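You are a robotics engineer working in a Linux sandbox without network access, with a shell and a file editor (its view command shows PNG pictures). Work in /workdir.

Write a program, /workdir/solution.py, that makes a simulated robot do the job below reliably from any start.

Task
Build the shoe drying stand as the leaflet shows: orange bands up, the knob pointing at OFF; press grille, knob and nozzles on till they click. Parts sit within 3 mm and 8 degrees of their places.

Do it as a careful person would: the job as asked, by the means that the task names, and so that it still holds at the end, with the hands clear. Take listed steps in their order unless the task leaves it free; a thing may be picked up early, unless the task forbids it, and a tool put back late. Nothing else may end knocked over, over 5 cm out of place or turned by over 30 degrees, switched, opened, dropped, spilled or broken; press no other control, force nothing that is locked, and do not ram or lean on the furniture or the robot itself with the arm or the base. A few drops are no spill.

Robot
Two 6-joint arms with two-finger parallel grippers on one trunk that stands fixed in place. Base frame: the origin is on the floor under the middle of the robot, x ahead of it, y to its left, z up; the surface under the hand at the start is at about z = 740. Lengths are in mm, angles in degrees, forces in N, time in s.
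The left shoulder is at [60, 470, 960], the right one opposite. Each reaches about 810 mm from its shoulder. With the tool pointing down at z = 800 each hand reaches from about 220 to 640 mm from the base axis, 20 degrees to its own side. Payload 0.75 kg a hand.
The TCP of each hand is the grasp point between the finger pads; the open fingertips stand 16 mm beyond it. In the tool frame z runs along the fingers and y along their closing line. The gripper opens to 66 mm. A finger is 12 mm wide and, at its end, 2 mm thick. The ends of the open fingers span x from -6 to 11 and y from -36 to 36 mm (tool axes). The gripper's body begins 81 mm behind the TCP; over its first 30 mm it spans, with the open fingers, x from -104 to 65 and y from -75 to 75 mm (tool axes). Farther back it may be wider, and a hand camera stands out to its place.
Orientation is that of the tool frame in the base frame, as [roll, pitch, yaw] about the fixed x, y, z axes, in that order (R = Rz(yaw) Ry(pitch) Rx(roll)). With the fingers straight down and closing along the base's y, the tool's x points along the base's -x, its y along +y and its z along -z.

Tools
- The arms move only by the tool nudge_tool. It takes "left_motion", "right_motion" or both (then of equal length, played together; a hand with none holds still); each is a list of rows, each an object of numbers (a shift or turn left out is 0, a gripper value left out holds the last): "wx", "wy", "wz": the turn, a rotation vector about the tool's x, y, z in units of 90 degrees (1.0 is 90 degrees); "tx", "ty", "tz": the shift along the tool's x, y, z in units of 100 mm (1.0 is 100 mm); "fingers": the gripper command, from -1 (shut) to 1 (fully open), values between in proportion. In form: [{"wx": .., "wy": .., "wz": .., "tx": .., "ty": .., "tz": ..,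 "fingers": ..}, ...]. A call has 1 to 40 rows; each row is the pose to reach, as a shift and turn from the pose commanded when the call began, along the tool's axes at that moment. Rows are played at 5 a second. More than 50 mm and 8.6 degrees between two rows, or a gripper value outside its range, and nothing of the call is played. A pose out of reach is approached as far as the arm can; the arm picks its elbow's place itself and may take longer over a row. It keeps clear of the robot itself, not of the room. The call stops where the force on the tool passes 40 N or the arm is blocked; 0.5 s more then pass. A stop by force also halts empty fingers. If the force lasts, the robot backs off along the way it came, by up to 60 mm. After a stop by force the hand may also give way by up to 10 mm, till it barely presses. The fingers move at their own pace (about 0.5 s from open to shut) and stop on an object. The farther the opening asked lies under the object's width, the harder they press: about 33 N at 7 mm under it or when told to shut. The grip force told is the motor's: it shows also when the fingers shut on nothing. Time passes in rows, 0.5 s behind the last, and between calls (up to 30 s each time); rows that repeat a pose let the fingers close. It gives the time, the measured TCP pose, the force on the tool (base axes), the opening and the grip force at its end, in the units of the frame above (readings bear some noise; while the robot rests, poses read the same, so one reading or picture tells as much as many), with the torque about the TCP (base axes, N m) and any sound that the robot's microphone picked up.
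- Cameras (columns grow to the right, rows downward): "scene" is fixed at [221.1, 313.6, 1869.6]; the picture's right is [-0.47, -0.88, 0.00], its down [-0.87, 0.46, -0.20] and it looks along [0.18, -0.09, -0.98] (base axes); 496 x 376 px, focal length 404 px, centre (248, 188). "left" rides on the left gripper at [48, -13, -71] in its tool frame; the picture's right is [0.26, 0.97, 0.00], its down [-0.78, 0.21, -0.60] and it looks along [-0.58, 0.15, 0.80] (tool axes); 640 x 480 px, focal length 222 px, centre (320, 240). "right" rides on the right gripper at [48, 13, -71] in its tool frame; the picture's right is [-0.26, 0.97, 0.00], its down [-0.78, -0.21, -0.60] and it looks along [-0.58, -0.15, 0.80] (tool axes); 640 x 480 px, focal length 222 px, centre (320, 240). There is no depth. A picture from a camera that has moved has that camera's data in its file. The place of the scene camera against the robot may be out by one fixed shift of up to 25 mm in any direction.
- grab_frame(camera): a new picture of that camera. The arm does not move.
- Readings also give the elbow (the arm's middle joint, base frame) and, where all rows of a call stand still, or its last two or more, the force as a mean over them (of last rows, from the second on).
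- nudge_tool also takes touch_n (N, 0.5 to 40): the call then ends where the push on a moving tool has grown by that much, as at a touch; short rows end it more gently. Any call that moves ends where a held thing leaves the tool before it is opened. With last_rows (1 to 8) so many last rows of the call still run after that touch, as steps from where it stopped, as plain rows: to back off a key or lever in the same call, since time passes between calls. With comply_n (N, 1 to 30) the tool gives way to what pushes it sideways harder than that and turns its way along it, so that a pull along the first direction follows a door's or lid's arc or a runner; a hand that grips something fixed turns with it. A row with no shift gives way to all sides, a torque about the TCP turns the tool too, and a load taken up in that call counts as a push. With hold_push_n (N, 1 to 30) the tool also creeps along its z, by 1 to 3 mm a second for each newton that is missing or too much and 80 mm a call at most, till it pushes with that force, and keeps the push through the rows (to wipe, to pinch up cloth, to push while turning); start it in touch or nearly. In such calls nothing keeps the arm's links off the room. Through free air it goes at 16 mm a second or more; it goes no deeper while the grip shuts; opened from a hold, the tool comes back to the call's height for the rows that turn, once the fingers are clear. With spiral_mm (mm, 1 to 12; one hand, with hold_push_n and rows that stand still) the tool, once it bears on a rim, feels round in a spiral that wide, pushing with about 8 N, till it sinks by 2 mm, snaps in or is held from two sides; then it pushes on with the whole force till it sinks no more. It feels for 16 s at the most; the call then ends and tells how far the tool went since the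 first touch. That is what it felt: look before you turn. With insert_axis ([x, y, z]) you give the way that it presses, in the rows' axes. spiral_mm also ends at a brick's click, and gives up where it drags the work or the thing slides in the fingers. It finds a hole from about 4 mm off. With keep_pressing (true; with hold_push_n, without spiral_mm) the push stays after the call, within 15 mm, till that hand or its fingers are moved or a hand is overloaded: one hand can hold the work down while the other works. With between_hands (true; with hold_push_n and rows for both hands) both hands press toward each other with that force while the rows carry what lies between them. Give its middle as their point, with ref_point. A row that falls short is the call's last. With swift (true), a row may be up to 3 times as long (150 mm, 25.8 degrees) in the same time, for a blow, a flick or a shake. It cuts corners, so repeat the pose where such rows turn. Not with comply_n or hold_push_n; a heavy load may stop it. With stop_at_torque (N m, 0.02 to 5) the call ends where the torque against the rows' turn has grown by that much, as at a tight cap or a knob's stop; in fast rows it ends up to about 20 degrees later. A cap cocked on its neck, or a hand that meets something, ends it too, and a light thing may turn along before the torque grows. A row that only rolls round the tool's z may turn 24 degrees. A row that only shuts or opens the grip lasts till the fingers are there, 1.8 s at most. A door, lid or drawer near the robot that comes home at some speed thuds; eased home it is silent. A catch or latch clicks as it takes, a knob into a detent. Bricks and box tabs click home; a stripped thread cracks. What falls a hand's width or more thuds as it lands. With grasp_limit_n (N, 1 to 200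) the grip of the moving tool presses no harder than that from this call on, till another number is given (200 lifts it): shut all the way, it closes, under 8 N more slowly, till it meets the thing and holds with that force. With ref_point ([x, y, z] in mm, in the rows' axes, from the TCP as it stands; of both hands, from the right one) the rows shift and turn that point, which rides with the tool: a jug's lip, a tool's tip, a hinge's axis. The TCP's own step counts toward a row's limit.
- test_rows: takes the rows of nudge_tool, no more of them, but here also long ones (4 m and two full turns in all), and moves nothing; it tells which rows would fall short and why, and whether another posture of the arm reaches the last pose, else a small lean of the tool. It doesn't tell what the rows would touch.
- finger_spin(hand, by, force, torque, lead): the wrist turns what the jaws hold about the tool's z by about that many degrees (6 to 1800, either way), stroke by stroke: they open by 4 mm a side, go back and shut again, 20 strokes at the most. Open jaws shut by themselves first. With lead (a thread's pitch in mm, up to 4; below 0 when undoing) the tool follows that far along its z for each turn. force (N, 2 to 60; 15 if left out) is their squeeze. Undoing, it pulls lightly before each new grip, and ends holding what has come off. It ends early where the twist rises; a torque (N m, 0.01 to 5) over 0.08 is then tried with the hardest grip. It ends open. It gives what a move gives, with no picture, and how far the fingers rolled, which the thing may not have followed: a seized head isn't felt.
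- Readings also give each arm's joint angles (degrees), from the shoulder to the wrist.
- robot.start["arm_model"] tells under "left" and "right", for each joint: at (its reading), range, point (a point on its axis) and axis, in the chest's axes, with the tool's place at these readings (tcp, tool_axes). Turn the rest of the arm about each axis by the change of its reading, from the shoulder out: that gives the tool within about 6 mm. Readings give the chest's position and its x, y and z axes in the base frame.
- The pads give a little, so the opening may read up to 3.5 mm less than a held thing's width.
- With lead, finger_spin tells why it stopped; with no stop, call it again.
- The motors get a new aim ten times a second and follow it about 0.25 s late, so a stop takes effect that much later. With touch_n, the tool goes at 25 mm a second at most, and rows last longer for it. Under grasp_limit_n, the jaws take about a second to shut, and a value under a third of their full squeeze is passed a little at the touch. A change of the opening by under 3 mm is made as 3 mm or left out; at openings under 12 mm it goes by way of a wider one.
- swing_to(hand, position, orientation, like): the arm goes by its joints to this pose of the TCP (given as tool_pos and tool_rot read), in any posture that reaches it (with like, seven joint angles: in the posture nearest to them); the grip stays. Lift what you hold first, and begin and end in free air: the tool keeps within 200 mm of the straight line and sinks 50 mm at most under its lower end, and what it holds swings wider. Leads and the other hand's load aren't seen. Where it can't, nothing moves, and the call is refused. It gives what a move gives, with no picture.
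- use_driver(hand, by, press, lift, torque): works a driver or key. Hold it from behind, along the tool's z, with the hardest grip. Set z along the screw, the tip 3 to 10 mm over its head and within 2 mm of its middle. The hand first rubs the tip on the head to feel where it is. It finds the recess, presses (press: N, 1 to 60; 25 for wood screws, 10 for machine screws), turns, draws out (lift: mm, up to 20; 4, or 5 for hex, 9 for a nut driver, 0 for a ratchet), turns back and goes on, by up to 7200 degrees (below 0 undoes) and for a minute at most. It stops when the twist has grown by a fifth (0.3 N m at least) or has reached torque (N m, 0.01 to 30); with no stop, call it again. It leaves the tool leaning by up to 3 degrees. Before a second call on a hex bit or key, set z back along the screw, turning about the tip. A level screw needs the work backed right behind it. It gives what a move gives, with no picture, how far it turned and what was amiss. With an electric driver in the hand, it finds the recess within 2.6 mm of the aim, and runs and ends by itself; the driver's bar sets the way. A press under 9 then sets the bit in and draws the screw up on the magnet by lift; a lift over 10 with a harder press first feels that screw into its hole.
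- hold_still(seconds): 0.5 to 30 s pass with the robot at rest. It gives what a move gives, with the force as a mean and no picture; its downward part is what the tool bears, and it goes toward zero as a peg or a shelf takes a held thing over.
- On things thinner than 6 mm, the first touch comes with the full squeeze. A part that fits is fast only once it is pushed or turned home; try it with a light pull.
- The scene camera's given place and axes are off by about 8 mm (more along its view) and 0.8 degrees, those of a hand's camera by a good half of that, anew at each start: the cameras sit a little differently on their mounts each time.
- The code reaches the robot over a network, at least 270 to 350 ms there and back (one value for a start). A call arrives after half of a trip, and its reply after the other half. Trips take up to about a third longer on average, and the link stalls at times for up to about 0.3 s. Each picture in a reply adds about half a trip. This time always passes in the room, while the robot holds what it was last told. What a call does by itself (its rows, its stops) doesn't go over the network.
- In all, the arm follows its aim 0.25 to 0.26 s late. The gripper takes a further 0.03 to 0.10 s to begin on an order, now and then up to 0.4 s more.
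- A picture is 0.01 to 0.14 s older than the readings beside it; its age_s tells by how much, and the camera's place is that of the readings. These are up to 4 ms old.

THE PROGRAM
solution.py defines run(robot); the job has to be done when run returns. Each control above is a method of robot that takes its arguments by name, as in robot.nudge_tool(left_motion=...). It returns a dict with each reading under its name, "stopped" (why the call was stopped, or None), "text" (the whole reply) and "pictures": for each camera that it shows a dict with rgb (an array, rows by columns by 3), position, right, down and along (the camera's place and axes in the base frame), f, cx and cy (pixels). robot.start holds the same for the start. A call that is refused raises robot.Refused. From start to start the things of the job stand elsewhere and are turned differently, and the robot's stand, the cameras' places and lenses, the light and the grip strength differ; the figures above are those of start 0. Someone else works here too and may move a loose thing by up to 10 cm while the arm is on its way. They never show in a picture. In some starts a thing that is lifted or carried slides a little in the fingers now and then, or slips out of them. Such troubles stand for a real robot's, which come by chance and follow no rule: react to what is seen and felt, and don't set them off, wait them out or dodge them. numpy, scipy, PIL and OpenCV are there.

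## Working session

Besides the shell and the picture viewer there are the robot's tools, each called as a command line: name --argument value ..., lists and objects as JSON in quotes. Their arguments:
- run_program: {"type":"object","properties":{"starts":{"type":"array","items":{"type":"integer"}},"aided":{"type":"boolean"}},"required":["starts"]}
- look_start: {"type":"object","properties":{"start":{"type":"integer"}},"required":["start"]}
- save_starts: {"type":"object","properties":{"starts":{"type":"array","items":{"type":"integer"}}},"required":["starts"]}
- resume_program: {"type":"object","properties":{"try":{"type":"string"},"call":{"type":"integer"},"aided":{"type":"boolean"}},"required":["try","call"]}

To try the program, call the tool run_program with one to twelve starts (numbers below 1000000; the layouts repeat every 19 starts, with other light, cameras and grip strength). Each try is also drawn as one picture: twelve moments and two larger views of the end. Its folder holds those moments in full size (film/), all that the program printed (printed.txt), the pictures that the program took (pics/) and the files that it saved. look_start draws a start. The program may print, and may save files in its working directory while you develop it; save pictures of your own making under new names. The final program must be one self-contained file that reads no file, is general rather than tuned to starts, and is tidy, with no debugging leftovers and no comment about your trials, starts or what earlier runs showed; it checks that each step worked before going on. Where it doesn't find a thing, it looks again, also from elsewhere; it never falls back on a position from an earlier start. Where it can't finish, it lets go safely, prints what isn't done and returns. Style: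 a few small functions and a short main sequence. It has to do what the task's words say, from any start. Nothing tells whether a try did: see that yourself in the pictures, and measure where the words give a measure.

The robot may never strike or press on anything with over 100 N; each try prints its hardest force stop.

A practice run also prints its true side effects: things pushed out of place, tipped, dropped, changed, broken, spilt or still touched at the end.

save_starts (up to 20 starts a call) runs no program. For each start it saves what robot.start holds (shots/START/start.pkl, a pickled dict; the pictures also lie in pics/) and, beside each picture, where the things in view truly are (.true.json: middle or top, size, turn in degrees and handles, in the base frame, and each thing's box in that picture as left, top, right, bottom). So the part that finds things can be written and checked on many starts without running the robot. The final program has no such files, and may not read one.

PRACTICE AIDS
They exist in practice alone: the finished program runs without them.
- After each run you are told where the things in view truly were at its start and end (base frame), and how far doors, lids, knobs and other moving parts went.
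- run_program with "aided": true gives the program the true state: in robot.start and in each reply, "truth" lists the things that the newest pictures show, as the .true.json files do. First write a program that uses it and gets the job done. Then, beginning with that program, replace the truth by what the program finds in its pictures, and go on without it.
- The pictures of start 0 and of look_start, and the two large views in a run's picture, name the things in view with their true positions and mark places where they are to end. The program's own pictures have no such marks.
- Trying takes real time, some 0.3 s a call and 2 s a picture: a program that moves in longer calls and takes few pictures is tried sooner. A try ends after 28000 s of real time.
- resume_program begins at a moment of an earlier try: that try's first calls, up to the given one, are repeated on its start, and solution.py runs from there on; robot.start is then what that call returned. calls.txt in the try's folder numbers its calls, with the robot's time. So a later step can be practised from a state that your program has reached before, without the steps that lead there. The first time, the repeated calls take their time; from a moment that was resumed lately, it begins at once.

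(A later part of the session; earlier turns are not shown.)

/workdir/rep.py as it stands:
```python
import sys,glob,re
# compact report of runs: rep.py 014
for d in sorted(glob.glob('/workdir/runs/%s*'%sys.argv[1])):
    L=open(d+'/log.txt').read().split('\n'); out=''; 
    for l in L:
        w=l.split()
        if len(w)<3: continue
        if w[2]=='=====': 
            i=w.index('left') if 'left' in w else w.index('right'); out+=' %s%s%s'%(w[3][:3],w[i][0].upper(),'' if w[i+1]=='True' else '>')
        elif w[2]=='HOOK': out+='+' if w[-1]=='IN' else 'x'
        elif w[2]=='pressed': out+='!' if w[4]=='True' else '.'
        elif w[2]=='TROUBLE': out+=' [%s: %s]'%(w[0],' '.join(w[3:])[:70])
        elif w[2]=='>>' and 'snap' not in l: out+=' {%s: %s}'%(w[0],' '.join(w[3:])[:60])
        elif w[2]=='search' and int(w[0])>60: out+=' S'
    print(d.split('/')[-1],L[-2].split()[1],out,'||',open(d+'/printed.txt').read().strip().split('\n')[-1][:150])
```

run_program --starts '[86,98,99,100,101,102,103,104,105,106,107,111]'

```text
start 86: the program ran to its end; ended at 1440 s after 569 calls; force stops 0; side effects: none; picture: runs/034_start86/film.png
truly, at the start (base frame, mm): drying stand base middle [552.0, 261.0, 778.0], turned 85.0 degrees; drip cup middle [360.0, 671.0, 747.0], turned 147.0 degrees; short air tube middle [668.0, -33.0, 782.0], turned -154.0 degrees; cedar insert middle [692.0, 463.0, 755.0], turned -17.0 degrees; drip cup middle [401.0, 97.0, 747.0], turned 79.0 degrees; short air tube middle [683.0, 183.0, 782.0], turned 66.0 degrees; cedar insert middle [606.0, 492.0, 755.0], turned -20.0 degrees; drip cup middle [485.0, 605.0, 747.0], turned 70.0 degrees; long air tube middle [413.0, -101.0, 805.0], turned -53.0 degrees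; cedar insert middle [671.0, 120.0, 755.0], turned 7.0 degrees; drip cup middle [415.0, -15.0, 747.0], turned 121.0 degrees; long air tube middle [597.0, 658.0, 805.0], turned 10.0 degrees; cedar insert middle [312.0, -140.0, 755.0], turned 81.0 degrees; air filter middle [343.0, 232.0, 749.0], turned 89.0 degrees; air nozzle middle [692.0, 279.0, 761.0], turned -129.0 degrees; air nozzle middle [574.0, 559.0, 761.0], turned 119.0 degrees
truly, at the end (base frame, mm): drying stand base middle [551.0, 261.0, 778.0], turned 85.0 degrees; drip cup middle [523.0, 308.0, 793.0], turned -145.0 degrees; short air tube middle [507.0, 132.0, 832.0], turned 68.0 degrees; drip cup middle [516.0, 221.0, 793.0], turned -37.0 degrees; short air tube middle [516.0, 220.0, 832.0], turned 146.0 degrees; drip cup middle [532.0, 395.0, 793.0], turned -5.0 degrees; long air tube middle [524.0, 308.0, 855.0], turned 75.0 degrees; drip cup middle [508.0, 132.0, 793.0], turned 105.0 degrees; long air tube middle [531.0, 396.0, 855.0], turned -152.0 degrees; air filter middle [584.0, 169.0, 795.0], turned -13.0 degrees; air nozzle middle [524.0, 308.0, 930.0], turned 111.0 degrees; air nozzle middle [531.0, 395.0, 930.0], turned 84.0 degrees; air nozzle middle [508.0, 132.0, 886.0], turned -148.0 degrees; air nozzle middle [516.0, 220.0, 886.0], turned -153.0 degrees; filter grille middle [583.0, 170.0, 798.0], turned -13.0 degrees; timer knob middle [599.0, 345.0, 796.0], turned 85.0 degrees
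Trying again: the drip cup is not where it was.
Trying again: the nozzle is not where it was.
The stand is built.

start 98: the program ran to its end; ended at 1228 s after 515 calls; force stops 0; side effects: none; picture: runs/034_start98/film.png
truly, at the start (base frame, mm): drying stand base middle [563.0, 275.0, 778.0], turned -90.0 degrees; drip cup middle [327.0, 554.0, 747.0], turned 0.0 degrees; short air tube middle [704.0, 162.0, 782.0], turned 125.0 degrees; cedar insert middle [698.0, 477.0, 755.0], turned 73.0 degrees; drip cup middle [555.0, -112.0, 747.0], turned -119.0 degrees; short air tube middle [681.0, 286.0, 782.0], turned -42.0 degrees; cedar insert middle [400.0, 521.0, 755.0], turned -106.0 degrees; drip cup middle [479.0, 540.0, 747.0], turned -140.0 degrees; long air tube middle [497.0, -6.0, 805.0], turned -10.0 degrees; cedar insert middle [392.0, -198.0, 755.0], turned -120.0 degrees; drip cup middle [376.0, -23.0, 747.0], turned 178.0 degrees; long air tube middle [566.0, 543.0, 805.0], turned 11.0 degrees; cedar insert middle [350.0, 143.0, 755.0], turned -136.0 degrees; air filter middle [444.0, 107.0, 749.0], turned -73.0 degrees; air nozzle middle [368.0, 724.0, 761.0], turned 27.0 degrees; air nozzle middle [546.0, 731.0, 761.0], turned 98.0 degrees
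truly, at the end (base frame, mm): drying stand base middle [563.0, 275.0, 778.0], turned -90.0 degrees; drip cup middle [594.0, 407.0, 793.0], turned -141.0 degrees; short air tube middle [595.0, 319.0, 832.0], turned -180.0 degrees; drip cup middle [594.0, 143.0, 793.0], turned -147.0 degrees; short air tube middle [595.0, 408.0, 832.0], turned -115.0 degrees; drip cup middle [594.0, 319.0, 793.0], turned -55.0 degrees; long air tube middle [595.0, 143.0, 855.0], turned 8.0 degrees; drip cup middle [594.0, 231.0, 793.0], turned -151.0 degrees; long air tube middle [595.0, 231.0, 855.0], turned -7.0 degrees; air filter middle [523.0, 363.0, 795.0], turned -88.0 degrees; air nozzle middle [595.0, 319.0, 885.0], turned -161.0 degrees; air nozzle middle [595.0, 407.0, 886.0], turned 102.0 degrees; air nozzle middle [596.0, 232.0, 931.0], turned -152.0 degrees; air nozzle middle [595.0, 144.0, 930.0], turned -140.0 degrees; filter grille middle [523.0, 363.0, 798.0], turned -134.0 degrees; timer knob middle [523.0, 187.0, 796.0], turned -90.0 degrees
Trying again: the drip cup is not where it was.
The stand is built.

start 99: the program ran to its end; ended at 1125 s after 475 calls; force stops 0; side effects: none; picture: runs/034_start99/film.png
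truly, at the start (base frame, mm): drying stand base middle [582.0, 221.0, 778.0], turned 74.0 degrees; drip cup middle [410.0, 322.0, 747.0], turned 13.0 degrees; short air tube middle [496.0, -79.0, 782.0], turned -39.0 degrees; cedar insert middle [581.0, 570.0, 755.0], turned 108.0 degrees; drip cup middle [321.0, -31.0, 747.0], turned -97.0 degrees; short air tube middle [306.0, 558.0, 782.0], turned 167.0 degrees; cedar insert middle [383.0, 510.0, 755.0], turned 72.0 degrees; drip cup middle [448.0, 674.0, 747.0], turned -97.0 degrees; long air tube middle [552.0, -184.0, 805.0], turned -28.0 degrees; cedar insert middle [563.0, -33.0, 755.0], turned 178.0 degrees; drip cup middle [413.0, -213.0, 747.0], turned -172.0 degrees; long air tube middle [654.0, 471.0, 805.0], turned 74.0 degrees; cedar insert middle [409.0, -9.0, 755.0], turned -38.0 degrees; air filter middle [389.0, 47.0, 749.0], turned -167.0 degrees; air nozzle middle [654.0, 573.0, 761.0], turned -139.0 degrees; air nozzle middle [354.0, 747.0, 761.0], turned -178.0 degrees
truly, at the end (base frame, mm): drying stand base middle [581.0, 221.0, 778.0], turned 74.0 degrees; drip cup middle [563.0, 272.0, 793.0], turned 47.0 degrees; short air tube middle [514.0, 103.0, 832.0], turned -83.0 degrees; drip cup middle [538.0, 188.0, 793.0], turned -71.0 degrees; short air tube middle [538.0, 188.0, 832.0], turned -152.0 degrees; drip cup middle [586.0, 357.0, 793.0], turned -162.0 degrees; long air tube middle [562.0, 272.0, 855.0], turned -115.0 degrees; drip cup middle [515.0, 103.0, 793.0], turned -143.0 degrees; long air tube middle [587.0, 357.0, 855.0], turned 6.0 degrees; air nozzle middle [563.0, 273.0, 931.0], turned -135.0 degrees; air nozzle middle [587.0, 356.0, 931.0], turned 85.0 degrees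; air nozzle middle [538.0, 188.0, 886.0], turned 168.0 degrees; air nozzle middle [514.0, 104.0, 886.0], turned -103.0 degrees; filter grille middle [596.0, 126.0, 798.0], turned 55.0 degrees; timer knob middle [644.0, 295.0, 796.0], turned 76.0 degrees
The stand is built.

start 100: the program ran to its end; ended at 1107 s after 447 calls; force stops 0; side effects: none; picture: runs/034_start100/film.png
truly, at the start (base frame, mm): drying stand base middle [447.0, 240.0, 778.0], turned 87.0 degrees; drip cup middle [541.0, 509.0, 747.0], turned -165.0 degrees; short air tube middle [597.0, -45.0, 782.0], turned 57.0 degrees; cedar insert middle [564.0, 313.0, 755.0], turned 123.0 degrees; drip cup middle [320.0, -51.0, 747.0], turned -145.0 degrees; short air tube middle [566.0, 259.0, 782.0], turned -131.0 degrees; cedar insert middle [292.0, 454.0, 755.0], turned 26.0 degrees; drip cup middle [449.0, 733.0, 747.0], turned -129.0 degrees; long air tube middle [569.0, -214.0, 805.0], turned -10.0 degrees; cedar insert middle [278.0, 31.0, 755.0], turned 78.0 degrees; drip cup middle [316.0, -167.0, 747.0], turned 177.0 degrees; long air tube middle [322.0, 307.0, 805.0], turned -103.0 degrees; cedar insert middle [354.0, -249.0, 755.0], turned -32.0 degrees; air filter middle [342.0, 29.0, 749.0], turned -77.0 degrees; air nozzle middle [489.0, 645.0, 761.0], turned 159.0 degrees; air nozzle middle [420.0, 498.0, 761.0], turned -59.0 degrees
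truly, at the end (base frame, mm): drying stand base middle [447.0, 240.0, 778.0], turned 87.0 degrees; drip cup middle [417.0, 285.0, 793.0], turned -126.0 degrees; short air tube middle [409.0, 109.0, 832.0], turned 66.0 degrees; drip cup middle [413.0, 197.0, 793.0], turned -117.0 degrees; short air tube middle [413.0, 197.0, 832.0], turned 5.0 degrees; drip cup middle [421.0, 373.0, 793.0], turned 156.0 degrees; long air tube middle [417.0, 286.0, 855.0], turned -143.0 degrees; drip cup middle [409.0, 109.0, 793.0], turned -44.0 degrees; long air tube middle [421.0, 373.0, 855.0], turned 62.0 degrees; air nozzle middle [421.0, 373.0, 930.0], turned 56.0 degrees; air nozzle middle [417.0, 286.0, 930.0], turned -113.0 degrees; air nozzle middle [409.0, 110.0, 886.0], turned -151.0 degrees; air nozzle middle [413.0, 197.0, 885.0], turned -103.0 degrees; filter grille middle [483.0, 150.0, 798.0], turned 31.0 degrees; timer knob middle [491.0, 326.0, 796.0], turned 89.0 degrees
The stand is built.

start 101: the program ran to its end; ended at 1298 s after 509 calls; force stops 0; side effects: none; picture: runs/034_start101/film.png
truly, at the start (base frame, mm): drying stand base middle [484.0, 319.0, 778.0], turned -88.0 degrees; drip cup middle [338.0, 707.0, 747.0], turned -114.0 degrees; short air tube middle [624.0, -15.0, 782.0], turned 80.0 degrees; cedar insert middle [339.0, 826.0, 755.0], turned 20.0 degrees; drip cup middle [328.0, 53.0, 747.0], turned 126.0 degrees; short air tube middle [712.0, 519.0, 782.0], turned -66.0 degrees; cedar insert middle [525.0, 755.0, 755.0], turned -99.0 degrees; drip cup middle [300.0, 611.0, 747.0], turned 54.0 degrees; long air tube middle [302.0, 181.0, 805.0], turned -49.0 degrees; cedar insert middle [308.0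, 284.0, 755.0], turned 79.0 degrees; drip cup middle [331.0, -118.0, 747.0], turned -42.0 degrees; long air tube middle [793.0, 564.0, 805.0], turned -170.0 degrees; cedar insert middle [647.0, 123.0, 755.0], turned 153.0 degrees; air filter middle [620.0, 328.0, 749.0], turned -151.0 degrees; air nozzle middle [544.0, 546.0, 761.0], turned 111.0 degrees; air nozzle middle [514.0, 651.0, 761.0], turned -137.0 degrees
truly, at the end (base frame, mm): drying stand base middle [484.0, 319.0, 778.0], turned -88.0 degrees; drip cup middle [512.0, 451.0, 793.0], turned 55.0 degrees; short air tube middle [514.0, 364.0, 832.0], turned 115.0 degrees; drip cup middle [517.0, 276.0, 793.0], turned 171.0 degrees; short air tube middle [513.0, 452.0, 832.0], turned -27.0 degrees; drip cup middle [514.0, 364.0, 793.0], turned 27.0 degrees; long air tube middle [519.0, 188.0, 855.0], turned -4.0 degrees; drip cup middle [519.0, 188.0, 793.0], turned -32.0 degrees; long air tube middle [517.0, 276.0, 855.0], turned 63.0 degrees; air filter middle [442.0, 406.0, 795.0], turned 29.0 degrees; air nozzle middle [514.0, 364.0, 886.0], turned 91.0 degrees; air nozzle middle [513.0, 452.0, 885.0], turned 94.0 degrees; air nozzle middle [520.0, 188.0, 930.0], turned -162.0 degrees; air nozzle middle [517.0, 276.0, 930.0], turned 108.0 degrees; filter grille middle [441.0, 406.0, 798.0], turned 70.0 degrees; timer knob middle [446.0, 230.0, 796.0], turned -87.0 degrees
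Trying again: the drip cup is not where it was.
The stand is built.

start 102: the program ran to its end; ended at 1263 s after 520 calls; force stops 0; side effects: none; picture: runs/034_start102/film.png
truly, at the start (base frame, mm): drying stand base middle [501.0, 234.0, 778.0], turned -93.0 degrees; drip cup middle [471.0, 689.0, 747.0], turned -45.0 degrees; short air tube middle [595.0, -7.0, 782.0], turned 154.0 degrees; cedar insert middle [370.0, 637.0, 755.0], turned 67.0 degrees; drip cup middle [398.0, -61.0, 747.0], turned -149.0 degrees; short air tube middle [663.0, 477.0, 782.0], turned 40.0 degrees; cedar insert middle [323.0, 280.0, 755.0], turned -43.0 degrees; drip cup middle [590.0, 479.0, 747.0], turned -5.0 degrees; long air tube middle [572.0, -150.0, 805.0], turned -96.0 degrees; cedar insert middle [639.0, -69.0, 755.0], turned 149.0 degrees; drip cup middle [385.0, -201.0, 747.0], turned -113.0 degrees; long air tube middle [479.0, 484.0, 805.0], turned 170.0 degrees; cedar insert middle [572.0, -229.0, 755.0], turned 12.0 degrees; air filter middle [415.0, 457.0, 749.0], turned 77.0 degrees; air nozzle middle [625.0, 377.0, 761.0], turned -93.0 degrees; air nozzle middle [570.0, 679.0, 761.0], turned -162.0 degrees
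truly, at the end (base frame, mm): drying stand base middle [501.0, 234.0, 778.0], turned -93.0 degrees; drip cup middle [539.0, 365.0, 793.0], turned -108.0 degrees; short air tube middle [535.0, 276.0, 832.0], turned -107.0 degrees; drip cup middle [530.0, 188.0, 793.0], turned 161.0 degrees; drip cup middle [534.0, 277.0, 793.0], turned 19.0 degrees; long air tube middle [526.0, 101.0, 855.0], turned -33.0 degrees; drip cup middle [526.0, 101.0, 793.0], turned -86.0 degrees; long air tube middle [530.0, 188.0, 855.0], turned -154.0 degrees; cedar insert middle [525.0, 100.0, 919.0], turned 53.0 degrees; air nozzle middle [535.0, 276.0, 885.0], turned -175.0 degrees; air nozzle middle [539.0, 364.0, 885.0], turned 87.0 degrees; air nozzle middle [531.0, 188.0, 930.0], turned -154.0 degrees; air nozzle middle [526.0, 102.0, 931.0], turned -112.0 degrees; filter grille middle [465.0, 324.0, 798.0], turned 19.0 degrees; timer knob middle [456.0, 148.0, 796.0], turned -93.0 degrees
Trying again: the cedar insert is not where it was.
The stand is built.

start 103: the program ran to its end; ended at 1280 s after 538 calls; force stops 0; side effects: none; picture: runs/034_start103/film.png
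truly, at the start (base frame, mm): drying stand base middle [577.0, 181.0, 778.0], turned -80.0 degrees; drip cup middle [363.0, 587.0, 747.0], turned 119.0 degrees; short air tube middle [298.0, 32.0, 782.0], turned 105.0 degrees; cedar insert middle [490.0, 489.0, 755.0], turned 75.0 degrees; drip cup middle [604.0, -83.0, 747.0], turned -62.0 degrees; short air tube middle [540.0, 464.0, 782.0], turned -10.0 degrees; cedar insert middle [363.0, 54.0, 755.0], turned -125.0 degrees; drip cup middle [327.0, 477.0, 747.0], turned 49.0 degrees; long air tube middle [418.0, -254.0, 805.0], turned -65.0 degrees; cedar insert middle [427.0, 76.0, 755.0], turned 130.0 degrees; drip cup middle [487.0, -166.0, 747.0], turned 169.0 degrees; long air tube middle [410.0, 282.0, 805.0], turned -5.0 degrees; cedar insert middle [309.0, 93.0, 755.0], turned 142.0 degrees; air filter middle [439.0, -89.0, 749.0], turned -97.0 degrees; air nozzle middle [569.0, 533.0, 761.0], turned 25.0 degrees; air nozzle middle [396.0, 385.0, 761.0], turned -17.0 degrees
truly, at the end (base frame, mm): drying stand base middle [575.0, 182.0, 778.0], turned -80.0 degrees; drip cup middle [584.0, 317.0, 793.0], turned -156.0 degrees; short air tube middle [598.0, 231.0, 832.0], turned -124.0 degrees; drip cup middle [613.0, 144.0, 793.0], turned 13.0 degrees; short air tube middle [585.0, 318.0, 832.0], turned 110.0 degrees; drip cup middle [598.0, 230.0, 793.0], turned 112.0 degrees; long air tube middle [628.0, 57.0, 855.0], turned 87.0 degrees; drip cup middle [628.0, 57.0, 793.0], turned -144.0 degrees; long air tube middle [613.0, 144.0, 855.0], turned 44.0 degrees; air nozzle middle [585.0, 317.0, 886.0], turned 89.0 degrees; air nozzle middle [598.0, 231.0, 885.0], turned -151.0 degrees;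 air nozzle middle [613.0, 144.0, 930.0], turned 105.0 degrees; air nozzle middle [628.0, 57.0, 930.0], turned 154.0 degrees; filter grille middle [521.0, 262.0, 798.0], turned 48.0 degrees; timer knob middle [550.0, 89.0, 796.0], turned -79.0 degrees; folded teal t-shirt middle [470.0, 900.0, 771.0], turned -89.0 degrees
The stand is built.

start 104: the program ran to its end; ended at 1262 s after 496 calls; force stops 0; side effects: none; picture: runs/034_start104/film.png
truly, at the start (base frame, mm): drying stand base middle [513.0, 225.0, 778.0], turned -90.0 degrees; drip cup middle [500.0, 709.0, 747.0], turned -68.0 degrees; short air tube middle [369.0, 69.0, 782.0], turned -6.0 degrees; cedar insert middle [359.0, 549.0, 755.0], turned 108.0 degrees; drip cup middle [438.0, -112.0, 747.0], turned -145.0 degrees; short air tube middle [554.0, 462.0, 782.0], turned 93.0 degrees; cedar insert middle [286.0, 355.0, 755.0], turned 143.0 degrees; drip cup middle [391.0, 460.0, 747.0], turned -128.0 degrees; long air tube middle [440.0, -221.0, 805.0], turned -41.0 degrees; cedar insert middle [380.0, 271.0, 755.0], turned -74.0 degrees; drip cup middle [620.0, -81.0, 747.0], turned 6.0 degrees; long air tube middle [670.0, 592.0, 805.0], turned -74.0 degrees; cedar insert middle [605.0, -208.0, 755.0], turned -54.0 degrees; air filter middle [303.0, 267.0, 749.0], turned -93.0 degrees; air nozzle middle [424.0, 575.0, 761.0], turned -108.0 degrees; air nozzle middle [642.0, 247.0, 761.0], turned -71.0 degrees
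truly, at the end (base frame, mm): drying stand base middle [513.0, 225.0, 778.0], turned -90.0 degrees; drip cup middle [544.0, 357.0, 793.0], turned -92.0 degrees; short air tube middle [544.0, 269.0, 832.0], turned 121.0 degrees; drip cup middle [545.0, 93.0, 793.0], turned -176.0 degrees; short air tube middle [545.0, 358.0, 832.0], turned -22.0 degrees; drip cup middle [544.0, 269.0, 793.0], turned -149.0 degrees; long air tube middle [545.0, 93.0, 855.0], turned -141.0 degrees; drip cup middle [544.0, 181.0, 793.0], turned -39.0 degrees; long air tube middle [545.0, 182.0, 855.0], turned -151.0 degrees; air nozzle middle [545.0, 269.0, 886.0], turned -158.0 degrees; air nozzle middle [545.0, 357.0, 886.0], turned 67.0 degrees; air nozzle middle [545.0, 181.0, 930.0], turned 90.0 degrees; air nozzle middle [545.0, 93.0, 930.0], turned -170.0 degrees; filter grille middle [473.0, 313.0, 798.0], turned -122.0 degrees; timer knob middle [473.0, 137.0, 796.0], turned -91.0 degrees
The stand is built.

start 105: the program ran to its end; ended at 1311 s after 528 calls; force stops 0; side effects: none; picture: runs/034_start105/film.png
truly, at the start (base frame, mm): drying stand base middle [552.0, 261.0, 778.0], turned 85.0 degrees; drip cup middle [360.0, 671.0, 747.0], turned 147.0 degrees; short air tube middle [668.0, -33.0, 782.0], turned -154.0 degrees; cedar insert middle [692.0, 463.0, 755.0], turned -17.0 degrees; drip cup middle [401.0, 97.0, 747.0], turned 79.0 degrees; short air tube middle [683.0, 183.0, 782.0], turned 66.0 degrees; cedar insert middle [606.0, 492.0, 755.0], turned -20.0 degrees; drip cup middle [485.0, 605.0, 747.0], turned 70.0 degrees; long air tube middle [413.0, -101.0, 805.0], turned -53.0 degrees; cedar insert middle [671.0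, 120.0, 755.0], turned 7.0 degrees; drip cup middle [415.0, -15.0, 747.0], turned 121.0 degrees; long air tube middle [597.0, 658.0, 805.0], turned 10.0 degrees; cedar insert middle [312.0, -140.0, 755.0], turned 81.0 degrees; air filter middle [343.0, 232.0, 749.0], turned 89.0 degrees; air nozzle middle [692.0, 279.0, 761.0], turned -129.0 degrees; air nozzle middle [574.0, 559.0, 761.0], turned 119.0 degrees
truly, at the end (base frame, mm): drying stand base middle [552.0, 261.0, 778.0], turned 85.0 degrees; drip cup middle [532.0, 396.0, 793.0], turned -137.0 degrees; short air tube middle [508.0, 132.0, 832.0], turned 98.0 degrees; drip cup middle [516.0, 220.0, 793.0], turned 55.0 degrees; short air tube middle [516.0, 220.0, 832.0], turned -32.0 degrees; drip cup middle [523.0, 308.0, 793.0], turned -165.0 degrees; long air tube middle [523.0, 308.0, 855.0], turned 93.0 degrees; drip cup middle [508.0, 132.0, 793.0], turned -172.0 degrees; long air tube middle [531.0, 396.0, 855.0], turned -174.0 degrees; air filter middle [584.0, 169.0, 795.0], turned 14.0 degrees; air nozzle middle [524.0, 308.0, 931.0], turned -149.0 degrees; air nozzle middle [531.0, 395.0, 930.0], turned 83.0 degrees; air nozzle middle [508.0, 132.0, 885.0], turned -146.0 degrees; air nozzle middle [516.0, 220.0, 885.0], turned -171.0 degrees; filter grille middle [584.0, 170.0, 798.0], turned -114.0 degrees; timer knob middle [599.0, 345.0, 796.0], turned 87.0 degrees
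Trying again: the nozzle is not where it was.
The stand is built.

start 106: the program ran to its end; ended at 1113 s after 460 calls; force stops 0; side effects: none; picture: runs/034_start106/film.png
truly, at the start (base frame, mm): drying stand base middle [510.0, 277.0, 778.0], turned -104.0 degrees; drip cup middle [293.0, 736.0, 747.0], turned 114.0 degrees; short air tube middle [446.0, -209.0, 782.0], turned -21.0 degrees; cedar insert middle [557.0, 687.0, 755.0], turned 24.0 degrees; drip cup middle [349.0, -33.0, 747.0], turned -17.0 degrees; short air tube middle [648.0, 636.0, 782.0], turned 78.0 degrees; cedar insert middle [394.0, 692.0, 755.0], turned -60.0 degrees; drip cup middle [433.0, 540.0, 747.0], turned -160.0 degrees; long air tube middle [273.0, 246.0, 805.0], turned 150.0 degrees; cedar insert middle [346.0, 263.0, 755.0], turned 23.0 degrees; drip cup middle [325.0, -171.0, 747.0], turned -161.0 degrees; long air tube middle [328.0, 599.0, 805.0], turned 63.0 degrees; cedar insert middle [333.0, 44.0, 755.0], turned -172.0 degrees; air filter middle [571.0, -48.0, 749.0], turned -57.0 degrees; air nozzle middle [582.0, 537.0, 761.0], turned -134.0 degrees; air nozzle middle [348.0, 472.0, 761.0], turned -170.0 degrees
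truly, at the end (base frame, mm): drying stand base middle [510.0, 277.0, 778.0], turned -104.0 degrees; drip cup middle [572.0, 398.0, 793.0], turned 23.0 degrees; short air tube middle [552.0, 312.0, 832.0], turned 59.0 degrees; drip cup middle [531.0, 227.0, 793.0], turned 159.0 degrees; short air tube middle [573.0, 398.0, 832.0], turned 132.0 degrees; drip cup middle [552.0, 313.0, 793.0], turned -139.0 degrees; long air tube middle [511.0, 141.0, 855.0], turned 74.0 degrees; drip cup middle [510.0, 141.0, 793.0], turned -33.0 degrees; long air tube middle [532.0, 227.0, 855.0], turned -21.0 degrees; air filter middle [493.0, 372.0, 795.0], turned 5.0 degrees; air nozzle middle [573.0, 398.0, 885.0], turned 88.0 degrees; air nozzle middle [552.0, 312.0, 885.0], turned -164.0 degrees; air nozzle middle [531.0, 227.0, 930.0], turned 97.0 degrees; air nozzle middle [510.0, 141.0, 930.0], turned -128.0 degrees; filter grille middle [492.0, 372.0, 798.0], turned 90.0 degrees; timer knob middle [451.0, 201.0, 796.0], turned -104.0 degrees
The stand is built.

start 107: the program ran to its end; ended at 1453 s after 576 calls; force stops 0; side effects: none; picture: runs/034_start107/film.png
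truly, at the start (base frame, mm): drying stand base middle [550.0, 125.0, 778.0], turned -84.0 degrees; drip cup middle [417.0, 361.0, 747.0], turned 145.0 degrees; short air tube middle [503.0, -308.0, 782.0], turned 29.0 degrees; cedar insert middle [409.0, 103.0, 755.0], turned 118.0 degrees; drip cup middle [421.0, -177.0, 747.0], turned -55.0 degrees; short air tube middle [572.0, 421.0, 782.0], turned -36.0 degrees; cedar insert middle [430.0, 245.0, 755.0], turned 87.0 degrees; drip cup middle [571.0, 495.0, 747.0], turned 19.0 degrees; long air tube middle [569.0, -152.0, 805.0], turned 178.0 degrees; cedar insert middle [615.0, -215.0, 755.0], turned 136.0 degrees; drip cup middle [414.0, -363.0, 747.0], turned -65.0 degrees; long air tube middle [568.0, 343.0, 805.0], turned -15.0 degrees; cedar insert middle [410.0, -16.0, 755.0], turned -93.0 degrees; air filter middle [585.0, -97.0, 749.0], turned -74.0 degrees; air nozzle middle [447.0, 480.0, 761.0], turned 28.0 degrees; air nozzle middle [745.0, 448.0, 761.0], turned -4.0 degrees
truly, at the end (base frame, mm): drying stand base middle [514.0, 111.0, 778.0], turned -80.0 degrees; drip cup middle [538.0, 160.0, 793.0], turned 162.0 degrees; short air tube middle [538.0, 160.0, 832.0], turned 78.0 degrees; drip cup middle [554.0, 73.0, 793.0], turned 14.0 degrees; short air tube middle [523.0, 247.0, 832.0], turned 39.0 degrees; drip cup middle [523.0, 246.0, 793.0], turned 94.0 degrees; long air tube middle [568.0, -14.0, 855.0], turned -95.0 degrees; drip cup middle [568.0, -14.0, 793.0], turned 74.0 degrees; long air tube middle [553.0, 73.0, 855.0], turned 46.0 degrees; cedar insert middle [553.0, 73.0, 919.0], turned -57.0 degrees; air filter middle [460.0, 190.0, 795.0], turned -4.0 degrees; air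 nozzle middle [523.0, 246.0, 885.0], turned 100.0 degrees; air nozzle middle [538.0, 160.0, 885.0], turned 174.0 degrees; air nozzle middle [554.0, 73.0, 931.0], turned -159.0 degrees; air nozzle middle [568.0, -14.0, 930.0], turned -151.0 degrees; filter grille middle [460.0, 191.0, 798.0], turned 46.0 degrees
Trying again: the left arm was stopped: stopped in row 2 (left hand): the arm was blocked; the commanded pose is now the measured one.
The stand is built.

start 111: the program ran to its end; ended at 1148 s after 466 calls; force stops 0; side effects: none; picture: runs/034_start111/film.png
truly, at the start (base frame, mm): drying stand base middle [520.0, 114.0, 778.0], turned -92.0 degrees; drip cup middle [671.0, 372.0, 747.0], turned 154.0 degrees; short air tube middle [402.0, -138.0, 782.0], turned -37.0 degrees; cedar insert middle [383.0, 534.0, 755.0], turned -167.0 degrees; drip cup middle [377.0, -261.0, 747.0], turned -86.0 degrees; short air tube middle [628.0, 451.0, 782.0], turned 65.0 degrees; cedar insert middle [522.0, 331.0, 755.0], turned -14.0 degrees; drip cup middle [378.0, 302.0, 747.0], turned 26.0 degrees; long air tube middle [486.0, -150.0, 805.0], turned -120.0 degrees; cedar insert middle [333.0, 75.0, 755.0], turned 24.0 degrees; drip cup middle [400.0, -342.0, 747.0], turned 9.0 degrees; long air tube middle [459.0, 499.0, 805.0], turned 174.0 degrees; cedar insert middle [548.0, -120.0, 755.0], turned 158.0 degrees; air filter middle [386.0, 17.0, 749.0], turned -17.0 degrees; air nozzle middle [526.0, 501.0, 761.0], turned 126.0 degrees; air nozzle middle [686.0, 190.0, 761.0], turned -170.0 degrees
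truly, at the end (base frame, mm): drying stand base middle [520.0, 114.0, 778.0], turned -92.0 degrees; drip cup middle [556.0, 245.0, 793.0], turned 173.0 degrees; short air tube middle [553.0, 157.0, 832.0], turned 56.0 degrees; drip cup middle [550.0, 69.0, 793.0], turned -129.0 degrees; short air tube middle [556.0, 245.0, 832.0], turned 54.0 degrees; drip cup middle [553.0, 157.0, 793.0], turned 103.0 degrees; long air tube middle [547.0, -19.0, 855.0], turned -61.0 degrees; cedar insert middle [549.0, 70.0, 919.0], turned 57.0 degrees; drip cup middle [547.0, -19.0, 793.0], turned -133.0 degrees; long air tube middle [549.0, 69.0, 855.0], turned 176.0 degrees; air nozzle middle [556.0, 245.0, 886.0], turned -130.0 degrees; air nozzle middle [553.0, 157.0, 885.0], turned -174.0 degrees; air nozzle middle [547.0, -19.0, 930.0], turned -101.0 degrees; air nozzle middle [550.0, 69.0, 931.0], turned -163.0 degrees; filter grille middle [483.0, 203.0, 798.0], turned -132.0 degrees; timer knob middle [476.0, 28.0, 796.0], turned -93.0 degrees
The stand is built.
```

```bash
cd /workdir; python rep.py 034 2>&1 | cut -c1-330; grep -l leant runs/034*/log.txt; for r in 86 105; do grep -B6 -A8 "nozzle is not where" runs/034_start$r/log.txt | cut -c1-160; echo; done
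```

```text
034_start100 t1102  filL+. griL+.! knoL+! driR+. driL+. driL+. driL+. shoR+. shoL+. lonR> lonL+. lonL+. cedR+. cedL+. cedL+. cedL+. nozR> nozL+! nozL+! nozL+! nozLx+! || The stand is built.
034_start101 t1289  filL+. griL+.! knoLx+! driL+. driL+. driL [149: the drip cup is not where it was] S driL+. driL+. shoL+. shoR> shoL+. lonL+. lonL+. cedL+. cedL+. cedL+. cedL+. nozL+! nozL+! nozR> nozL+! nozR> nozLx+! || The stand is built.
034_start102 t1256  filL+.. griL+! knoL+.! driL+. driL+. driL+. driR> driL+. shoL+. shoL+. lonL+. lonR+. cedL+. cedL+. cedR> cedL+. cedR> [336: the cedar insert is not where it was] S cedR> cedL+. nozL+! nozL> nozL+! nozL+.! nozR+.! || The stand is built.
034_start103 t1270  filR> filL+. griL+.! knoLxx+......! driL+. driL+. driR> driL+. driR> driL+... shoL+. shoL+. lonL+. lonR> lonL+. cedL+. cedL+. cedL+. cedL+... nozL+! nozL+.! nozR> nozL+.! nozR> nozL+.! || The stand is built.
034_start104 t1254  nozL> filL+. griL+.! knoR> knoL+! driL+. driL+. driR> driL+. driR> driL+. shoL+. shoL+. lonL+. lonR> lonL+. cedL+. cedL+. cedL+. cedR> cedL+. nozL+.! nozL+.! nozL+.! nozL+.! || The stand is built.
034_start105 t1305  cedL> filL+. griL+.! knoL+! driL+. driL+. driL+. driL+. shoR> shoL+. shoL+. lonL+. lonL+. cedL+. cedL+. cedL+. cedL+. nozR+.! nozR> [382: the nozzle is not where it was] S nozR> nozL+.! nozL> nozL+! nozL+! || The stand is built.
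034_start106 t1103  filR> filL+. griL+.! knoL+! driL+. driL+. driL+. driR> driL+. shoL+. shoR> shoL+. lonL+. lonL+. cedL+. cedL+. cedL+. cedL+. nozL+! nozL> nozL+! nozL+! nozR> nozL+! || The stand is built.
034_start107 t1446  cedL> {67: stopped in row 2 (left hand): the arm was blocked; the comma} [67: the left arm was stopped: stopped in row 2 (left hand): the arm was bl] lonR> filR> filL+. griL+! knoL> knoL+.! driL+. driL+. driR> driL+. driR+. shoL+. shoR> shoL+. lonL+. lonR+. cedL+. cedL+. cedL+. cedR+. nozL+! nozL> nozL+.! noz
034_start111 t1141  nozL> filL+. griL+! knoL+! driL+. driL+. driR> driL+. driR+. shoL+. shoL+. lonL+. lonR+. cedL+. cedL+. cedL+. cedR+. nozL+.! nozLx+.! nozR+.! nozR> nozR+.! || The stand is built.
034_start86 t1435  cedL> filL+. griL+.! knoL+! driL+. driL+. driL [158: the drip cup is not where it was] S driL+. driL+. shoR> shoL+. shoL+. lonL+. lonL+. cedL+. cedL+. cedL+. cedL+. nozR+.! nozR> nozL [441: the nozzle is not where it was] S nozL+! nozL> nozL+! nozL+! || The stand is built.
034_start98 t1218  filL+. griL+.! knoL+.! driL [113: the drip cup is not where it was] S driL+. driL+. driL+. driR> driL+. shoL+. shoL+. lonL+. lonL+. cedL+. cedL+. cedL+. cedR> cedL+. nozL+.! nozL+.! nozL+.! nozL> nozL+.! || The stand is built.
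034_start99 t1119  filL+. griL+...! knoLx+.! driR> driL+. driL+. driL+. driL+. shoL+. shoL+. lonR> lonL+. lonL+. cedL+. cedR> cedL+. cedL+. cedL+. nozR+..! nozL> nozL+.! nozL+.! nozL+.! || The stand is built.
432 t1050 closed [-1.61 -1.67 -2.06] 38.00
432 t1050 best turn 0 0.24
434 t1054 in hand [ 1.4  -1.31  0.35] [ 0.16 -0.03  0.46] 0.62
438 t1062 rests [-4.54  8.23 -0.  ] 0.46
438 t1062 ===== nozzle left True 0.90 39.00 51.00
441 t1078 refit [ 1.9   1.71 -0.06] 0.36
441 t1078 TROUBLE the nozzle is not where it was 
490 t1205 base again 0.03 0.45 [-336.55  567.28]
490 t1205 stand [-0.02  0.35 -0.34] 0.54
490 t1205 on seat [ 0.05 -0.   -0.02 -0.07 -0.07 -0.1 ] [0.86 0.1  0.91]
490 t1205 search nozzle [0.57 0.5  0.27 0.25 0.25 0.24 0.24] 0
490 t1205 ===== nozzle left True 2.05 18.00 72.00
494 t1242 refit [-3.73  0.63 -0.35] 0.69
496 t1244 refit [0.47 0.2  0.09] 0.55
499 t1250 closed [ 0.67 -0.68 -0.57] 37.80

373 t891    >> heard: snap
374 t892 pressed 22 True 0.86
376 t896 after 1.17
379 t900 on seat [ 0.65  0.6   0.55  0.11 -0.02  0.02] [ 0.28 -0.46  0.28]
379 t900 ===== nozzle right False 3.46 33.00 33.00
382 t913 refit [0. 0. 0.] -0.01
382 t913 TROUBLE the nozzle is not where it was 
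432 t1044 base again 0.01 0.42 [-342.38  642.44]
432 t1044 stand [ 0.03  0.07 -0.16] 0.59
432 t1044 on seat [ 0.04  0.05  0.03 -0.07 -0.02 -0.04] [0.77 3.81 1.52]
432 t1044 search nozzle [0.79 0.5  0.34 0.32 0.28 0.28 0.26] 0
432 t1044 ===== nozzle right False 2.86 18.00 18.00
434 t1072 refit [-0.69  0.53 -0.78] 0.66
436 t1074 refit [-0.07  0.85 -0.54] 0.59
441 t1083 closed [-2.35 -1.05 -2.95] 36.70
```

```bash
cd /workdir && for r in 034_start103 032_start84; do awk '/===== knob/{p=1} /===== drip/{if(p)exit} p' runs/$r/log.txt | cut -c1-150; echo; done; for f in runs/03*/log.txt; do awk -v f=$f '/=====/{k=$4; lean=$NF; cost=$(NF-2)} /HOOK.*FAIL/{print f,k,cost,lean}' $f; done | awk '{print $2}' | sort | uniq -c; cat runs/03*/log.txt | grep "HOOK.*IN" | awk '{print $4}' | sort | uniq -c
```

```text
98 t265 ===== knob left True 0.51 21.00 21.00
100 t279 refit [ 1.45 -0.64 -0.17] 0.76
102 t282 refit [1.68 0.06 0.25] 0.79
104 t285 closed [ 0.97 -0.08  0.64] 25.90
104 t285 tilt -20 1.47 8.63
106 t291 in hand [-0.43  0.71  1.09] [ 0.5  -0.57 -1.97] 0.68
106 t291 stand [-0.09 -0.31 -0.25] 0.64
109 t301 HOOK knob 0 [ 5.9 -0.6  5.3] [-0.5 -4.3  1.5] [-2.7 -4.4  0.6] FAIL
110 t302 tilt -20 1.56 7.20
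112 t305 in hand [ 0.59  5.22 -1.33] [-0.69  0.38 -0.42] 0.66
112 t305 stand [0.05 0.01 0.09] 0.56
115 t315 HOOK knob 0 [ 5.1 -0.1  8.5] [-3.2 -2.7  1.3] [-3.6 -1.   0.1] FAIL
116 t317 tilt -20 2.71 7.08
118 t320 in hand [ 0.07 13.95 -0.53] [-1.44 -0.01 -0.68] 0.48
118 t320 tilt -180 1.94 8.25
120 t323 in hand [-0.22 -0.3   0.02] [0.5  0.03 0.25] 0.60
120 t323 stand [-0.16 -0.42 -0.53] 0.72
123 t333 HOOK knob 1.30 [4.4 0.4 7.8] [-2.6 -0.1  0.9] [-2.5  0.1 -8.3] IN
124 t333 in hand [-0.34 -0.11 -0.76] [-0.49 -0.15 -0.43] 0.59
124 t333 knob off by -0.79
125 t335 down 3.61
127 t339 pressed 16 False 2.30
129 t342 pressed 22 False 2.28
131 t346 pressed 27 False 2.00
133 t350 pressed 32 False 1.61
135 t354 pressed 32 False 1.32
138 t357 on seat [0.8  0.74 0.26 0.2 ] [1.59 2.09 1.06]
138 t357 on top left 0.80 27.00
143 t370 down 1.63
145 t374 pressed 16 False -0.86
146 t376    >> heard: snap
147 t377 pressed 22 True -2.44
151 t382 on seat [0.64 0.62 0.6  0.6 ] [ 1.06 -0.55  1.58]

151 t422 ===== knob left True 0.52 21.00 21.00
153 t436 refit [0.9  0.23 0.31] 0.76
155 t438 refit [ 1.79 -0.22 -0.41] 0.77
157 t442 closed [1.06 0.85 0.54] 25.90
157 t442 tilt -20 1.54 8.26
159 t448 in hand [-0.27 -0.21 -1.37] [-0.24 -0.41  0.65] 0.62
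159 t448 stand [-0.17 -0.18 -0.79] 0.56
162 t458 HOOK knob 0 [ 5.1 -0.5  7.5] [-0.3 -2.6  0.7] [-2.7 -2.6 -0.2] FAIL
163 t460 tilt -20 1.48 8.73
165 t462 in hand [-0.21  6.1  -0.68] [-0.24  0.73 -0.59] 0.66
165 t462 tilt -40 1.25 7.39
167 t465 in hand [-0.27  0.08  0.21] [-0.21 -0.36 -0.55] 0.62
167 t465 stand [-0.05 -0.69 -0.03] 0.56
170 t476 HOOK knob 0 [ 5.8 -1.2  6.7] [ 1.2 -5.2  1.1] [ 0.2 -5.4  0.7] FAIL
171 t477 tilt 140 1.20 9.59
173 t480 in hand [ 0.29 -0.63  0.23] [-0.18  0.16 -0.35] 0.68
173 t480 stand [-0.06  0.34  0.09] 0.80
176 t490 HOOK knob 1.30 [4.8 2.1 7.5] [-0.5 -0.7 -1.2] [-0.9 -0.6 -8.3] IN
177 t490 in hand [ 0.15  0.46 -1.35] [ 0.55 -0.36  0.39] 0.64
177 t490 knob off by -0.97
178 t492 down 2.79
180 t496 pressed 16 False 1.48
182 t500 pressed 22 False 1.28
184 t504 pressed 27 False 1.28
186 t508    >> heard: snap
186 t508 pressed 32 True -0.01
189 t511 on seat [0.75 0.27 0.23 0.14] [ 1.08 -0.26  1.11]

      1 cedar
      2 drip
      2 filter
      9 knob
      1 long
      7 nozzle
    225 cedar
    229 drip
     58 filter
     58 grille
     58 knob
    114 long
    224 nozzle
    114 short
```

```bash
cd /workdir && python mkfinal.py && wc -l solution.py && grep -n "note(" solution.py | head; grep -n "open(" solution.py | head; python -c "import ast;ast.parse(open('solution.py').read());print('ok')"; cp solution.py final_v1.py; sed -n 1,140p solution.py
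```

```text
1665 lines; note 0 open 0 ; over 120: 0 longest 120
1665 solution.py
ok
"""Builds the shoe drying stand.

The arms first look the table over and calibrate themselves on what they see. Then each part is
picked, measured in the hand, led onto its seat, pressed home and checked in a new picture.
Lengths are in mm; poses are 4 x 4 matrices in the robot's base frame.
"""
import math
from contextlib import suppress
from copy import copy
from functools import cached_property, lru_cache, partial
from itertools import product
from typing import NamedTuple
from weakref import WeakSet

import cv2
import numpy as np
from scipy import ndimage
from scipy.optimize import linear_sum_assignment
from scipy.spatial import ConvexHull
from scipy.spatial.transform import Rotation

TABLE = 740.0
UP = np.array([0.0, 0.0, 1.0])


class Trouble(Exception):
    """A step did not work out."""


SETBACKS = Trouble, ValueError, cv2.error  # the last two come from pictures or poses that the geometry cannot digest


# ---------------------------------------------------------------- poses

def pose(place=(0, 0, 0), turn=(0, 0, 0)):
    """The pose at a place, turned by a rotation vector in degrees."""
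    matrix = np.eye(4)
    matrix[:3, :3] = cv2.Rodrigues(np.radians(np.array(turn, float)))[0]
    matrix[:3, 3] = place
    return matrix


def spin(degrees):
    return pose(turn=(0, 0, degrees))


def inverse(matrix):
    return np.linalg.inv(matrix)


def carry(matrix, points):
    return points @ matrix[:3, :3].T + matrix[:3, 3]


def turn_of(matrix):
    return Rotation.from_matrix(matrix[:3, :3]).as_rotvec(degrees=True)


def shifted(matrix, shift):
    return pose(shift) @ matrix


def nudged(matrix, step):
    """The pose turned about its own origin by step[:3] and shifted by step[3:], in base axes."""
    return pose(matrix[:3, 3] + step[3:], step[:3]) @ shifted(matrix, -matrix[:3, 3])


def twists(axes, origin):
    """The motions of turns about the axes through origin (per degree) and of shifts along them."""
    turns = np.radians(np.c_[axes.T, np.cross(origin, axes.T)])
    return np.r_[turns, np.c_[np.zeros((3, 3)), axes.T]]


def angle(first, second):
    return math.degrees(math.atan2(np.linalg.norm(np.cross(first, second)), first @ second))


def pointing(heading, lean, roll=0):
    """A tool that points down, but for a lean toward the heading."""
    return spin(heading) @ pose(turn=(0, 180 - lean, 0)) @ spin(roll)


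# ---------------------------------------------------------------- arm model

JOINT_AXES = np.eye(3)[[2, 1, 1, 0, 1, 0]]
LINKS = np.array([[0, 0, 0], [60, 0, 300], [0, 0, 0], [300, 0, 0], [0, 0, 0], [200, 0, 0]], float)
UPPER_ARM, FOREARM, HAND = math.hypot(60, 300), 300.0, 200.0
ELBOW_LEAN, ELBOW_ZERO = math.degrees(math.atan2(60, 300)), np.array([0, 0, -90, 0, 0, 0])
FLANGE = pose(turn=(0, 90, 0))


def chain(shoulder, joints):
    """The frame of each joint, and last the tool's pose."""
    frames = [shoulder]
    for axis, link, degrees in zip(JOINT_AXES, LINKS, joints + ELBOW_ZERO):
        frames.append(frames[-1] @ pose(turn=axis * degrees) @ pose(link))
    return frames[:-1] + [frames[-1] @ FLANGE]


def solve_joints(shoulder, tools):
    """The joint angles that put the tool at each pose with the elbow up; nan where it is out of reach."""
    local = inverse(shoulder) @ tools
    x, y, z = np.moveaxis(local[..., :3, 3] - HAND * local[..., :3, 2], -1, 0)
    span = np.sqrt(x * x + y * y + z * z)
    rise, heading = np.arcsin(z / span), np.arctan2(y, x)
    longest = UPPER_ARM + FOREARM
    span = np.where((span > 100) & (span < longest + 5), np.minimum(span, longest - 0.01), np.nan)
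    upper = rise + np.arccos((UPPER_ARM ** 2 + span ** 2 - FOREARM ** 2) / (2 * UPPER_ARM * span))
    fore = np.arccos((FOREARM ** 2 + span ** 2 - UPPER_ARM ** 2) / (2 * FOREARM * span)) - rise
    along = np.stack([np.cos(heading) * np.cos(fore), np.sin(heading) * np.cos(fore), -np.sin(fore)], -1)
    across = np.stack([-np.sin(heading), np.cos(heading), 0 * heading], -1)
    wrist = np.stack([along, across, np.cross(along, across)], -2) @ local[..., :3, :3] @ FLANGE[:3, :3].T
    lift = np.pi / 2 - upper - math.radians(ELBOW_LEAN)
    return np.degrees(np.stack([heading, lift, fore + np.pi / 2 - lift, np.arctan2(wrist[..., 1, 0], -wrist[..., 2, 0]),
                                np.arccos(np.clip(wrist[..., 0, 0], -1, 1)),
                                np.arctan2(wrist[..., 0, 1], wrist[..., 0, 2])], -1))


def tool_reading(reply, side):
    turn = Rotation.from_euler("xyz", reply[side + "_tool_rot"], degrees=True)
    return pose(reply[side + "_tool_pos"], turn.as_rotvec(degrees=True))


def camera_reading(picture):
    axes = np.array([picture["right"], picture["down"], picture["along"]], float).T
    return pose(picture["position"], Rotation.from_matrix(axes).as_rotvec(degrees=True))


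class ArmModel:
    """Where an arm truly is. Its errors, in its joints, its mount and its camera, are fitted to the pictures."""
    spread = np.array([1, 1, 1, 4, 4, 4, 0.4, 0.4, 0.1, 5, 5, 1, 0.4, 0.4, 0.4, 5, 5, 5])

    def __init__(self, start, side):
        self.shoulder = pose(np.add(start["chest position"], start["arm_model"][side]["point"][1]))
        self.bracket = inverse(tool_reading(start, side)) @ camera_reading(start["pictures"][side])
        self.ranges = (np.delete(start["arm_model"][side]["range"], 2, axis=0) + (0.2, -0.2)).T
        self.error, self.views = np.zeros(len(self.spread)), WeakSet()

    def correct(self, step):
        self.error = self.error + step
```

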